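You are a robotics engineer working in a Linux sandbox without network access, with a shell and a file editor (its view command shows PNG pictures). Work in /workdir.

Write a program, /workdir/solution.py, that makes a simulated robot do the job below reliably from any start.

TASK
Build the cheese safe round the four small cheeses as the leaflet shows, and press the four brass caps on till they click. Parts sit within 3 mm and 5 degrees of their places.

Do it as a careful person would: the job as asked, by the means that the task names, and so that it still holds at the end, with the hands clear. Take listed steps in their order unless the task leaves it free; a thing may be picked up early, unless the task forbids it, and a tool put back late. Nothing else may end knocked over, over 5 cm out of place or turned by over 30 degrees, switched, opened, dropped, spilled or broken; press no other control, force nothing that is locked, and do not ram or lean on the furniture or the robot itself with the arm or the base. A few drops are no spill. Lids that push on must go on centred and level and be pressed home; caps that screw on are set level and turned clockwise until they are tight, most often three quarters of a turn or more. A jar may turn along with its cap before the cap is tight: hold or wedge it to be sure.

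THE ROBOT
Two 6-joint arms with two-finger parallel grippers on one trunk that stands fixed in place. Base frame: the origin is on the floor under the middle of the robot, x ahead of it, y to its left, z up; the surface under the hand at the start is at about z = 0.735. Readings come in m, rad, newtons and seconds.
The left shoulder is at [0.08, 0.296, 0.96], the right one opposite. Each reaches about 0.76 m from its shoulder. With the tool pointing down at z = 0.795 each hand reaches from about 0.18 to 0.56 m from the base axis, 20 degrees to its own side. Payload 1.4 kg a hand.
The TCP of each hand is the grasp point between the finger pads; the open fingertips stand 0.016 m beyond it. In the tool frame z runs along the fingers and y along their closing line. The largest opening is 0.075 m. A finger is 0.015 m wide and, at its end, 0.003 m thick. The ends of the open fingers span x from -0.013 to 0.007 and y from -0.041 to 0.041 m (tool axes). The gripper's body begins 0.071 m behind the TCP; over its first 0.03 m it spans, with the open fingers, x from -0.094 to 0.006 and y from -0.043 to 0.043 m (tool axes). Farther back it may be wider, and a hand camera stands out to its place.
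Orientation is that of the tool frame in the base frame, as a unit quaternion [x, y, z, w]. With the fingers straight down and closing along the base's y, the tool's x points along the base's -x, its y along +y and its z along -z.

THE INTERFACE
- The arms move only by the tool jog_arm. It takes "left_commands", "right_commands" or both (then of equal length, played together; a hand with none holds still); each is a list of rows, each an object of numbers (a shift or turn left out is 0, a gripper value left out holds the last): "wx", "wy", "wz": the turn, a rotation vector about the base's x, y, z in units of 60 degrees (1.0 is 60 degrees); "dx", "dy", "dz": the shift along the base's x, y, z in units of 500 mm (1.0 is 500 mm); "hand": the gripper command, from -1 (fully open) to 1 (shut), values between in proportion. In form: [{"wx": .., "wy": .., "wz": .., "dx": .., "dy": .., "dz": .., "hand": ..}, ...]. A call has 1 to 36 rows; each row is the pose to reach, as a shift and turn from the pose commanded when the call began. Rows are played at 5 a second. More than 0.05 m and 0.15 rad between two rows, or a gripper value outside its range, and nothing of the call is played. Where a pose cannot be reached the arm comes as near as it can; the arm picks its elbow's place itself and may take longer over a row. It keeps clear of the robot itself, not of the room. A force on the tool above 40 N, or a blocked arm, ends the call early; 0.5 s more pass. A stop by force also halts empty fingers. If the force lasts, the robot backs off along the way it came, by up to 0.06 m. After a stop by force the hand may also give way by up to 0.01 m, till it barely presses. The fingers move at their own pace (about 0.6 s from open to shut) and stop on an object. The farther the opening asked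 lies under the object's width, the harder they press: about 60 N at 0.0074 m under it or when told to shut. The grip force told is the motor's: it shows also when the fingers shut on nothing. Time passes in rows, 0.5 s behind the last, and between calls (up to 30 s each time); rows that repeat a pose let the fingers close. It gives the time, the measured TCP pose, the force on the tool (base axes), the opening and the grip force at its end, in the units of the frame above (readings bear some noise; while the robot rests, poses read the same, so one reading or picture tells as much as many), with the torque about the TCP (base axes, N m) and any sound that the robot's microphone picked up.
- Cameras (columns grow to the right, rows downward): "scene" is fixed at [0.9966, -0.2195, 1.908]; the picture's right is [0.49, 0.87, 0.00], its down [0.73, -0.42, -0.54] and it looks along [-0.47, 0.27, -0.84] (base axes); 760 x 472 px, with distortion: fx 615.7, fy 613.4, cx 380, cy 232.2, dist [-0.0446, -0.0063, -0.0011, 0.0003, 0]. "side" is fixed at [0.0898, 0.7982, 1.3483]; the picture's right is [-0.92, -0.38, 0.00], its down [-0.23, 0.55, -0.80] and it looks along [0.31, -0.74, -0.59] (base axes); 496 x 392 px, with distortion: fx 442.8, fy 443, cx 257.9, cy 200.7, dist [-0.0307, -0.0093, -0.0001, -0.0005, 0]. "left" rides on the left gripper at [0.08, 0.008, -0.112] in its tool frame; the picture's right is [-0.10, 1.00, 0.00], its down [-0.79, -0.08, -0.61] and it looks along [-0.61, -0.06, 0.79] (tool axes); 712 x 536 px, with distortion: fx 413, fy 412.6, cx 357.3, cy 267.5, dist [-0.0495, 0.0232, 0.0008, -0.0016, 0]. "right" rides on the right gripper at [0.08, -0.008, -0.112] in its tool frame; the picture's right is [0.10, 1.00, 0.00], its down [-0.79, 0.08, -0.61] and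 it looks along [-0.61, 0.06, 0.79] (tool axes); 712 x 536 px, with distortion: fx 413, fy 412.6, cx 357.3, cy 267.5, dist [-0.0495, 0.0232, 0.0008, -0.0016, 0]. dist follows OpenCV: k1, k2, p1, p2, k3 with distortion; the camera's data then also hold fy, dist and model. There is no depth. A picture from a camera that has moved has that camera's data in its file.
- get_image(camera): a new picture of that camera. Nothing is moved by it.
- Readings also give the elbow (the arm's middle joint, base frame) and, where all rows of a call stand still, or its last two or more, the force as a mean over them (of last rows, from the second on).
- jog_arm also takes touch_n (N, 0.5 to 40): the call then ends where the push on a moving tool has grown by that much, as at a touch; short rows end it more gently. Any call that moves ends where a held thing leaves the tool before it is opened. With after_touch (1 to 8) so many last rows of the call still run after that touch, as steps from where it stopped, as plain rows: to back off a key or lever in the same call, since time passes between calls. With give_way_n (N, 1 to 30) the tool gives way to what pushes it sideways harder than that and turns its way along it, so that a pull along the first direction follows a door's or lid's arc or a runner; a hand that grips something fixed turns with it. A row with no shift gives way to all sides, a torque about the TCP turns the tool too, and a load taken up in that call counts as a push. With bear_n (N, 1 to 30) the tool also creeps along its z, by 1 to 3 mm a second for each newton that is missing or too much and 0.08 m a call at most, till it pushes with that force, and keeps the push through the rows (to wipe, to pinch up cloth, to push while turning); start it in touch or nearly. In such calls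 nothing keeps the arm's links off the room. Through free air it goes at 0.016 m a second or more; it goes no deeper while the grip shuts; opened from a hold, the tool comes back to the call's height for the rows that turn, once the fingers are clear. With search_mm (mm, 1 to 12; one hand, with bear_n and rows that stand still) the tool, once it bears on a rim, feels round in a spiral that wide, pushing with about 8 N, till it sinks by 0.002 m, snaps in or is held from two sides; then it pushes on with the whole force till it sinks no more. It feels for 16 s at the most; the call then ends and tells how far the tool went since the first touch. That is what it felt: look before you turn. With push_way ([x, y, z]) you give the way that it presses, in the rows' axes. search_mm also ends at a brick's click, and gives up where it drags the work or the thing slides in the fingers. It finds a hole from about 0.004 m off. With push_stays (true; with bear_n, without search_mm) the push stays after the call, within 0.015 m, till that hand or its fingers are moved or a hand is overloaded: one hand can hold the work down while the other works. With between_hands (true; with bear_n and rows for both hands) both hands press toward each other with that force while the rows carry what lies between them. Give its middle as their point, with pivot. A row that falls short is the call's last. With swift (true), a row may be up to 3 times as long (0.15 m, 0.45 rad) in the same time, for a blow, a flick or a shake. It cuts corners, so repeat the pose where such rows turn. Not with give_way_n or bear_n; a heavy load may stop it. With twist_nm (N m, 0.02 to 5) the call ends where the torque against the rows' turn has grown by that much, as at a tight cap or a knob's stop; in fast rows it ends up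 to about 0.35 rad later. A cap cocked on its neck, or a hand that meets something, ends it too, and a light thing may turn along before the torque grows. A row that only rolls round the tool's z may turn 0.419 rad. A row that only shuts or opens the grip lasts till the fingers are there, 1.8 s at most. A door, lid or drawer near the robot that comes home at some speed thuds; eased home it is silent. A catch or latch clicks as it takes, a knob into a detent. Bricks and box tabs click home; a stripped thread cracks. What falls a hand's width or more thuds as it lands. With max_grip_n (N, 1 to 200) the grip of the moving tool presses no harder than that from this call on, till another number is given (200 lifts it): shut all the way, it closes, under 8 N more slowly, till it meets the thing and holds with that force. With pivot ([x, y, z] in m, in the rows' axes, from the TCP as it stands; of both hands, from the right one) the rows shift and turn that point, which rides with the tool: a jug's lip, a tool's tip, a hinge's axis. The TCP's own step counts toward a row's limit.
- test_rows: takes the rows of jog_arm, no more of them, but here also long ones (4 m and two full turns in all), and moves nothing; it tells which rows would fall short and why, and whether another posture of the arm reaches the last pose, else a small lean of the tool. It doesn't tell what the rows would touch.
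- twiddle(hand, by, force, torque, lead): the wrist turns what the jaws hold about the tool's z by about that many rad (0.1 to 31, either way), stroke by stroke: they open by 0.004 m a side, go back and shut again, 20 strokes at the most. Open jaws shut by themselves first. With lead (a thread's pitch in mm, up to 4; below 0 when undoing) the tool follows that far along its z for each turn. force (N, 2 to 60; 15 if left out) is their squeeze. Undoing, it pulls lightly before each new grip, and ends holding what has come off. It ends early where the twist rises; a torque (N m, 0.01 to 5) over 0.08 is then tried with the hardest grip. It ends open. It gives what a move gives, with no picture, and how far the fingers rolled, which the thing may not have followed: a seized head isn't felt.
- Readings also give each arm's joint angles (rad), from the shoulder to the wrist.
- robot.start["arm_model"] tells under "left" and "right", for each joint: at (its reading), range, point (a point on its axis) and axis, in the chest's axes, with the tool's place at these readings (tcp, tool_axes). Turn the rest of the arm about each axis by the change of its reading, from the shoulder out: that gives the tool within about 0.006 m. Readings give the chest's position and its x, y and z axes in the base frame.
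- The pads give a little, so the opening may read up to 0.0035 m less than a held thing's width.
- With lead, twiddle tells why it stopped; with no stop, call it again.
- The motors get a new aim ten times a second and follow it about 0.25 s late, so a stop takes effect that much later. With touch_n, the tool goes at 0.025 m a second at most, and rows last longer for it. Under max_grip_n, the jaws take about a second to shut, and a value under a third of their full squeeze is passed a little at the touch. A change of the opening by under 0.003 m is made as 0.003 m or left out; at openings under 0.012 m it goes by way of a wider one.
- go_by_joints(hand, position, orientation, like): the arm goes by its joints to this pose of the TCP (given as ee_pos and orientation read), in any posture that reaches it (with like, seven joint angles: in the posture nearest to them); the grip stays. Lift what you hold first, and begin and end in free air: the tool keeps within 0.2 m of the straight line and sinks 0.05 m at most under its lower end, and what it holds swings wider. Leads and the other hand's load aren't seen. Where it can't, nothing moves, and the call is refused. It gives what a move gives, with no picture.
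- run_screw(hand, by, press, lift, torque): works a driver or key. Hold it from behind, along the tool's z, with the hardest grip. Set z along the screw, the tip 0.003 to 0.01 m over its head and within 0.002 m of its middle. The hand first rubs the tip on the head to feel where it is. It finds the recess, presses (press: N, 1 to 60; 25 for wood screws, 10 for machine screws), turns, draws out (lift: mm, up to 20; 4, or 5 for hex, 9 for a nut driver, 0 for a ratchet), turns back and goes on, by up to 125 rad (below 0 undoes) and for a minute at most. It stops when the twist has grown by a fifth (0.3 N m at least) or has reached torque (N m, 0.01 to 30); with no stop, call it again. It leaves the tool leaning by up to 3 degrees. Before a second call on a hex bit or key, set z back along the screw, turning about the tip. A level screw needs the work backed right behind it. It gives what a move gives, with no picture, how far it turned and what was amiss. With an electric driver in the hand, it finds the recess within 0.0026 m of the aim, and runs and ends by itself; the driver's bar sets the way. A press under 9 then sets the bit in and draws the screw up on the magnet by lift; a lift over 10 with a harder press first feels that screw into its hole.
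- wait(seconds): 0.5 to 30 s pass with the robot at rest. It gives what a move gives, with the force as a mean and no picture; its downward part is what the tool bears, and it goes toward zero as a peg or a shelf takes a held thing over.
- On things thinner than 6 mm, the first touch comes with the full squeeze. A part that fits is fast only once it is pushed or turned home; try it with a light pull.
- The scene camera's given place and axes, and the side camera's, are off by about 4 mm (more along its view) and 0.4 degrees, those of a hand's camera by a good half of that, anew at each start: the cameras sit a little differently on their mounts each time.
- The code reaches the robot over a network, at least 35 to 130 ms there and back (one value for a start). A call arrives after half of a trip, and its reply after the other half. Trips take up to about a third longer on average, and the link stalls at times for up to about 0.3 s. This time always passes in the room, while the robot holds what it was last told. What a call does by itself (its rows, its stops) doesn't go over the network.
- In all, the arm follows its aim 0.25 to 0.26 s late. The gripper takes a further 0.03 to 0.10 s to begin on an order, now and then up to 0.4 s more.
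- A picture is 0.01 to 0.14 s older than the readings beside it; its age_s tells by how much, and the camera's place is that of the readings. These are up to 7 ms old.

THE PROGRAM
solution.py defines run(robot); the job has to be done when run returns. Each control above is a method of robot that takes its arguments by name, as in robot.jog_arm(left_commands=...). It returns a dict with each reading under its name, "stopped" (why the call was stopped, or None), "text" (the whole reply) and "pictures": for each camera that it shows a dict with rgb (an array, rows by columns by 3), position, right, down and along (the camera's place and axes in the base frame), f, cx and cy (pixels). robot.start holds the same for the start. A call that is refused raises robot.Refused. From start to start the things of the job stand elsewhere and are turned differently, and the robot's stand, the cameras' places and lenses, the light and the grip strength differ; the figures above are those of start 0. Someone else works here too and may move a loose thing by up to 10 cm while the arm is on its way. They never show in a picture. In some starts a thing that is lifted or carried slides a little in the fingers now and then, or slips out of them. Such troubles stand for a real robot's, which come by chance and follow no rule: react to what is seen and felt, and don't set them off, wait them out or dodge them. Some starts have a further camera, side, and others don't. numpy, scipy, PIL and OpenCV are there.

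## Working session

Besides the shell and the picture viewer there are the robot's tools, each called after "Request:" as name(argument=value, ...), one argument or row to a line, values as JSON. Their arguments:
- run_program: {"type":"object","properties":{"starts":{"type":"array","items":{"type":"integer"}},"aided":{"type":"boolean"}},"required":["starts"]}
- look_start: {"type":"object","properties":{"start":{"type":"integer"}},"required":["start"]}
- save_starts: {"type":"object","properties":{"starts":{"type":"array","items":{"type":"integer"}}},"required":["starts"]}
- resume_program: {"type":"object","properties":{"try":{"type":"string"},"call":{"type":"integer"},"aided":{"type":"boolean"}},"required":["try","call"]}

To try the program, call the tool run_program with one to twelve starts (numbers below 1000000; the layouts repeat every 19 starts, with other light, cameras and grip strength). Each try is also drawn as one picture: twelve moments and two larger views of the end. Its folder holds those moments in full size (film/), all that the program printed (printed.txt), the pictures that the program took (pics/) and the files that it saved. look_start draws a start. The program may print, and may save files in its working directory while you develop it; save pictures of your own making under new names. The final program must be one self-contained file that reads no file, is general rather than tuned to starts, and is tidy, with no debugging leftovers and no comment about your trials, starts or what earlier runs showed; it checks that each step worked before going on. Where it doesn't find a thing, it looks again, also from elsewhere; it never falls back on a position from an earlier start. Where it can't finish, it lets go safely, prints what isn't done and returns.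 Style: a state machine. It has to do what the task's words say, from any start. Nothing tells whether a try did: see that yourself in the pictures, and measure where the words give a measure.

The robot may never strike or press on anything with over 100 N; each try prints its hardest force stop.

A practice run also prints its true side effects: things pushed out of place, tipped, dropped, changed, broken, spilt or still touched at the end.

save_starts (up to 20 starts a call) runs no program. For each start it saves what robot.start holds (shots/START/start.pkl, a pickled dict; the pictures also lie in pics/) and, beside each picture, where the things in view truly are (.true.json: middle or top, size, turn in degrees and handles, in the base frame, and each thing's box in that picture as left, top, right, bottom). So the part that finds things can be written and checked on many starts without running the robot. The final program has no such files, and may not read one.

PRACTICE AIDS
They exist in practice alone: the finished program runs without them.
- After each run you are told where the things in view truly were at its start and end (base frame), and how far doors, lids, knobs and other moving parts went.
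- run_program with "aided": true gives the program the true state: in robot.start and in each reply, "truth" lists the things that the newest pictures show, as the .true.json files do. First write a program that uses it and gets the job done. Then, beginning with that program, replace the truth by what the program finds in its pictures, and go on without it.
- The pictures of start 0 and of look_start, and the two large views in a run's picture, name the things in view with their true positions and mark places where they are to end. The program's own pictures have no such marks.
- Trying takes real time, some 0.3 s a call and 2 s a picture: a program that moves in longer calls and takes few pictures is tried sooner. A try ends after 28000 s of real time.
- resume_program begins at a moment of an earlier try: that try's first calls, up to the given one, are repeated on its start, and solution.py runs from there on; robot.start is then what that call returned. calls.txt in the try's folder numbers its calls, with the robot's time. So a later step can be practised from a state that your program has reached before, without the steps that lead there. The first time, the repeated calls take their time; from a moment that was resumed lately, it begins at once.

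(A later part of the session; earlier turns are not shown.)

```bash
cd /workdir && sed -n 2432,2616p solution.py
```

```text
    def grasp(self):
        arm, thing, how, move = self.arm, self.thing, self.how, self.move
        self.close_in(move.grip)
        for place in sum(self.steps, []):
            if place.thing is thing:
                place.empty()
        deep = max((place.entry for place in self.free(thing) if place.holds(thing)), default=0)
        thing.fallen, thing.astray, self.snaps, self.fumbles = False, False, self.cell.snaps, 0
        thing.hand_to(arm)
        arm.held, thing.shape = thing, SHAPES.get("shaded " + thing.kind, thing.shape)
        thing.local = inv(move.hold) @ move.grip @ thing.local
        thing.local[1, 3] -= apply(thing.local, move.hold[:3, 3])[1]
        thing.loosen(thing.play(1.2) + spread(0.3, 0.8))
        self.resume = self.reconsider
        arm.withdraw(max(how.lift, deep + 0.02))
        self.cell.look(arm.side, thing)
        return self.resume

    # -- putting a part

    def reconsider(self):
        """Picks the seat for the load as it lies in the fingers. A load that has none, or has failed often, is put back."""
        cell, thing, move = self.cell, self.thing, self.move
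        if isinstance(move.place, Station) and self.fumbles < 2 and move.revise([move.place]):
            return self.set_down
        free, slots = [place for place in self.free(thing) if place in self.steps[self.stage()]], free_slots(cell, thing)
        rests = [np.eye(4), FALLEN["post"].rest] if thing.kind == "post" else [np.eye(4)]
        stations = [Station(free_poses(cell, thing, self.yard, rest)) for rest in rests]
        planned = [move.place] * (isinstance(move.place, Place) and self.fumbles < 3)
        for choice in (planned, free, slots, stations) if self.fumbles % 6 < 4 and not self.weary else (slots, stations, free):
            if move.revise(choice):
                return self.set_down if choice is stations else self.carry
        raise Trouble("no place for the " + thing.kind + " is within reach")

    def seat(self):
        return self.move.place.seats()[self.move.turn]

    def tool_at(self, height):
        """Where the tool is when its load is this high above the seat."""
        return moved(self.seat(), UP * height) @ inv(self.thing.local)

    def offset(self):
        return pose_step(inv(self.seat()) @ self.thing.T)

    def height(self, point=(0, 0, 0)):
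        """How high a point of the part is above the seat."""
        return apply(inv(self.seat()) @ self.thing.T, point)[2]

    def sight_load(self, *cameras, seen=()):
        """Looks how the part lies to its carrier. Tells for each thing in sight whether any camera has found it."""
        seen = dict(seen)
        for camera in cameras:
            for thing, found in self.cell.look(camera, self.thing, self.move.place.carrier.thing).items():
                seen[thing] = found or seen.get(thing, False)
        return seen

    def let_go(self, opening):
        self.thing.hand_to(None)
        self.arm.held, self.arm.claims = None, []
        self.arm.grip(opening, self.how.force)

    def set_down(self):
        """Puts the load on the table, and looks how it has come to lie."""
        cell, arm, thing = self.cell, self.arm, self.thing
        arm.travel(arm.above(self.tool_at(self.move.short), HOVER))
        cell.look(arm.side, thing)
        arm.line(self.tool_at(self.move.short), 0.008)
        arm.settle(self.tool_at(self.move.short), np.zeros(3), 3 * MM, 1, 0.7)
        self.resume = self.survey
        cell.misplace(thing)
        self.let_go(self.how.wide)
        arm.withdraw(0.05)
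        cell.scan(cell.shoot(arm.side))
        return self.survey

    def carry(self):
        """Brings the load above its place, and the other hand to where its camera sees both: anew, while doubt is left."""
        cell, arm, thing, move, place = self.cell, self.arm, self.thing, self.move, self.move.place
        arm.travel(arm.above(self.tool_at(place.entry), max(HOVER, place.near)))
        thing.loosen(thing.play(0.5))
        self.sight_load(arm.side)
        arm.steer(arm.above(self.tool_at(place.entry), place.near))
        arm.claims = [arm.joints_for(self.tool_at(h))[0] for h in (place.entry, place.entry / 2, 0)]
        spot, carrier, seen = self.seat()[:3, 3] + UP * (place.entry + 0.01), place.carrier.thing, {}
        for view in range(3):
            self.eyes = [arm.other.side] * cell.watch(arm.other, thing, carrier, spot, view + self.retries > 0) + [arm.side]
            seen = self.sight_load(*self.eyes, seen=seen)
            if np.linalg.eigvalsh(cell.belief.doubt(carrier, thing)[:2, :2]).max() < (0.45 * MM) ** 2:
                break
        if not any(found for t, found in seen.items() if t.home or t.kind == "base") and cell.follow(cell.known("base")[0]):
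            raise Trouble("the safe has been shifted")
        if not seen.get(thing, self.retries > 0 and self.holding()):
            raise Trouble("lost sight of the " + thing.kind)
        turn = move.turn
        if not move.revise([place]):
            raise Trouble("the " + thing.kind + " lies badly in the fingers")
        if move.turn != turn:
            return self.carry
        if thing.kind == "panel" and not isinstance(place, Slot):
            return self.slot_in
        return self.tuck if thing.kind in ("rack", "post") else self.lower

    def push(self, T, point, force):
        return self.arm.pushing(self.arm.joints_for(T)[0], apply(T, point), force)

    def tuck(self):
        """A square foot into a square hole: tilted, one corner dips in, slides into the hole's corner, and the rest follows."""
        arm, thing, seat = self.arm, self.thing, self.seat()
        half, tilt, dip = {"post": (6, 10 * DEG, -0.001), "rack": (55.5, 7 * DEG, -0.007)}[thing.kind]

        def at(corner, height, back, tilt):
            low, way = np.r_[corner * half * MM, 0], unit(np.r_[corner, 0])
            T = pose(rot(np.cross(UP, way) * tilt), low - way * back + UP * (self.move.place.entry + height))
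            return seat @ T @ pose(None, -low) @ inv(thing.local)

        costs = awkwardness(arm, np.array([at(c, 0, 0, tilt) for c in CORNERS]), self.how.width, [thing], -1)
        corner = CORNERS[np.argmin(costs + self.cell.rng.uniform(0, 0.3 + self.retries, 4))]
        tip, way = apply(thing.local, np.r_[corner * half * MM, 0]), seat[:3, :3] @ unit(np.r_[corner, 0])
        arm.line(at(corner, 0.006, 0.0045, tilt))
        arm.settle(at(corner, 0.006, 0.0045, tilt), tip, 1.2 * MM, 3, 0.7)
        arm.steer(self.push(at(corner, dip, 0.0045, tilt), tip, -3 * UP), step=0.004)
        arm.jiggle(self.push(at(corner, dip, 0, tilt), tip, 3 * way - 3.5 * UP), 0.5)
        arm.steer(self.push(at(corner, min(dip, -0.003), 0, 0), tip, 1.5 * way - 5 * UP), step=0.006)
        return self.press_home

    def dip(self, aim, point, within, depth):
        """Lines a point of the load up just above where it lies at the pose aim (given from the seat), and lets it sink."""
        arm, thing = self.arm, self.thing
        for _ in range(5):
            tip = apply(thing.local, point)
            start = arm.nodded(arm.joints_for(self.seat() @ aim @ inv(thing.local))[0], tip, -0.005)
            arm.settle(arm.frames(start)[-1], tip, 0.6 * within, 4, 0.7)
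            self.sight_load(*self.eyes)
            tip, height = apply(thing.local, point), self.height(point) - apply(aim, point)[2]
            miss = apply(inv(self.seat()) @ arm.frames(arm.nodded(arm.q, tip, height))[-1], tip) - apply(aim, point)
            if height > 0.017:
                raise Trouble("the " + thing.kind + " is caught on something")
            if np.linalg.norm(miss[:2]) < within:
                break
        arm.steer(arm.nodded(arm.joints_for_reported(arm.aim), tip, height + depth), step=0.003)

    def lower(self):
        within = {"cheese": 1.8, "roof": 1.5}.get(self.thing.kind, 1.3) * MM
        self.dip(shift(0, 0, self.move.place.entry), np.zeros(3), within, 0.007)
        return self.press_home

    def slot_in(self):
        """A panel goes in tilted: first one tongue, then the other, each a little clear of its groove's floor."""
        arm, thing, entry = self.arm, self.thing, self.move.place.entry

        def aim(low, end):
            return pose(ry(low * PITCH), end * (TONGUE - (0.0017, 0, 0)) + UP * entry) @ pose(None, -end * TONGUE)

        tools = np.array([self.seat() @ aim(low, low) @ inv(thing.local) for low in (1, -1)])
        costs = awkwardness(arm, tools, self.how.width, [thing], -1)
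        low = (1, -1)[np.argmin(costs + self.cell.rng.uniform(0, 0.3 + self.retries, 2))]
        arm.steer(arm.above(self.tool_at(entry), 0.014), step=0.008)
        for end in (low, -low):
            self.dip(aim(low, end), end * TONGUE, 1.1 * MM, 0.009)
            if self.height(end * TONGUE) > entry - 0.004:
                deeper = moved(self.seat() @ aim(low, end), -0.006 * UP) @ inv(thing.local)
                arm.jiggle(self.push(deeper, apply(thing.local, end * TONGUE), -UP), 0.7)
            if self.height(end * TONGUE) > entry - 0.003:
                raise Trouble("the panel rests on a post")
        arm.jiggle(arm.joints_for(self.tool_at(entry - 0.02))[0], 0.4)
        arm.line(self.tool_at(self.move.short + 0.004), 0.008)
        return self.press_home

    def press_home(self):
        arm, thing, short = self.arm, self.thing, self.move.short
        force = {"cheese": 1.5, "cap": 2, "panel": 4}.get(thing.kind, 7) * (short == 0)
        arm.jiggle(self.push(self.tool_at(short), thing.local[:3, 3], -force * UP), 0.6)
        arm.steer(arm.joints_for(self.tool_at(max(short, self.height())))[0], step=0.008)
        thing.loosen(thing.play(1))
        self.sight_load(*self.eyes)
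        if self.height() > self.move.place.slack or np.linalg.norm(self.offset()[:2]) > 0.007:
            raise Trouble("the " + thing.kind + " did not go down")
        return self.release

    def release(self):
        self.resume = self.inspect
        self.let_go(self.how.ajar)
        self.arm.withdraw(0.04)
        return self.inspect
```

```bash
cd /workdir && grep -n "RING" solution.py | head; sed -n '/^def rack_shape/,/^def cheese_shape/p' solution.py | head -40; sed -n 326,333p solution.py; python3 - <<'E'
import numpy as np
D={
742305:((.548,.055,-106),(.548,.055,-16),[(.511,.034),(.568,.018),(.586,.076),(.528,.092)]),
683145:((.436,.126,-87),(.436,.126,94),[(.463,.157),(.468,.099),(.408,.095),(.404,.155)]),
400459:((.524,.069,-90),(.524,.069,91),[(.495,.04),(.553,.099)]),
891126:((.484,.112,-88),(.484,.112,-178),[(.455,.08),(.513,.143),(.515,.083),(.453,.141)]),
258702:((.439,.068,-91),(.439,.068,89),[(.408,.039),(.41,.097),(.468,.099)]),
876902:((.42,.149,-93),(.42,.148,-4),[(.45,.176),(.448,.116),(.387,.119),(.392,.18)]),
822955:((.497,.056,94),(.496,.057,-86),[(.525,.089),(.527,.029)]),
841720:((.435,.042,-91),(.435,.042,-92),[(.405,.073),(.464,.011),(.404,.013),(.466,.071)]),
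688552:((.482,.097,-90),(.482,.097,-91),[(.514,.127),(.454,.128),(.512,.066),(.451,.068)]),
8826:((.432,.037,-95),(.433,.036,85),[(.399,.008),(.462,.005),(.465,.063),(.405,.069)])}
for k,name in ((0,'base'),(1,'rack')):
    E=[]
    for s,d in D.items():
        b=d[k]; a=np.radians(b[2]); R=np.array([[np.cos(a),np.sin(a)],[-np.sin(a),np.cos(a)]])
        E+=[np.abs(R@(np.array(p)-b[:2]))*1e3-30 for p in d[2]]
    E=np.array(E); n=np.linalg.norm(E,axis=1)
    print(name,len(n),'mean',E.mean(0).round(2),'sd',E.std(0).round(2),np.sort(n).round(1))
E
```

```text
291:SOCKET, RING, RECESS, BASE_TOP, SHOULDER, POST_TOP, DECK, PLATE = 70, 30, 7, 28, 15, 125, 9, 11
317:    slats = slats[np.abs(np.linalg.norm(np.abs(slats[:, :2]) / MM - RING, axis=1) - 23) > 5]
320:    rings = [samples((out * r + (RING, RING, z)) * MM, np.cross(UP, out), out * (22.9 - r) + UP * (11.5 - z), out * side, BRASS)
1984:    cheeses = [Place("cheese", rack, (*RING * c, DECK)) for c in CORNERS]
def rack_shape():
    middles = np.arange(-5, 6) * 10.4
    slats = np.vstack([line((-55, y, DECK), (55, y, DECK), (0, -1, 0), UP, LIGHT if y < 55 else ANY, 9) for y in middles + 3.5])
    slats = slats[np.abs(np.linalg.norm(np.abs(slats[:, :2]) / MM - RING, axis=1) - 23) > 5]
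    ends = [line((55.6, y - 3, DECK), (55.6, y + 3, DECK), (-1, 0, 0), UP, ANY)[:1] for y in middles]
    out = circle(1 / MM, 0, BRASS, count=20)[:, AT]
    rings = [samples((out * r + (RING, RING, z)) * MM, np.cross(UP, out), out * (22.9 - r) + UP * (11.5 - z), out * side, BRASS)
             for r, z, side in ((23.8, DECK, 1), (22, 14, 1), (22, DECK, -1), (23.8, 14, -1))]
    peg = drum((7, DECK), (7, 46), (4.5, 49), sides=16)
    return Shape([box(55.5, 55.5, (0, DECK)), peg], all_round([slats] + ends, (0, 2)) + all_round(rings))


def cheese_shape(cue):
def cheese_shape(cue):
    body = drum((18.3, 0), (20.5, 8), (20.5, 18), (18.3, 26), sides=20)
    return Shape([body], [circle(18.2, 26, ANY), circle(18.2, 0, ANY, facing=-UP)], [(body, cue)], rough=0.7)


def post_shape(whole):
    out, edges = (1, 0, 0), [line((11, 11, SHOULDER), (11, 11, POST_TOP), (-1, -1, 0), (0, 0, 0), ANY, 8)]
    for s in (1, -1):
base 35 mean [ 0.02 -0.06] sd [0.9  0.99] [0.1 0.1 0.1 0.4 0.6 0.6 0.6 0.7 0.7 0.7 0.7 0.7 0.7 0.7 0.8 1.  1.  1.
 1.  1.  1.4 1.4 1.4 1.5 1.5 1.5 1.6 1.8 2.  2.1 2.2 2.2 2.2 2.2 2.8]
rack 35 mean [-0.14  0.16] sd [0.79 0.76] [0.1 0.1 0.1 0.1 0.1 0.1 0.2 0.2 0.4 0.6 0.6 0.6 0.7 0.7 0.7 0.7 0.8 0.9
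 1.  1.  1.  1.  1.1 1.2 1.2 1.3 1.5 1.5 1.6 1.6 1.6 1.7 2.  2.2 2.3]
```

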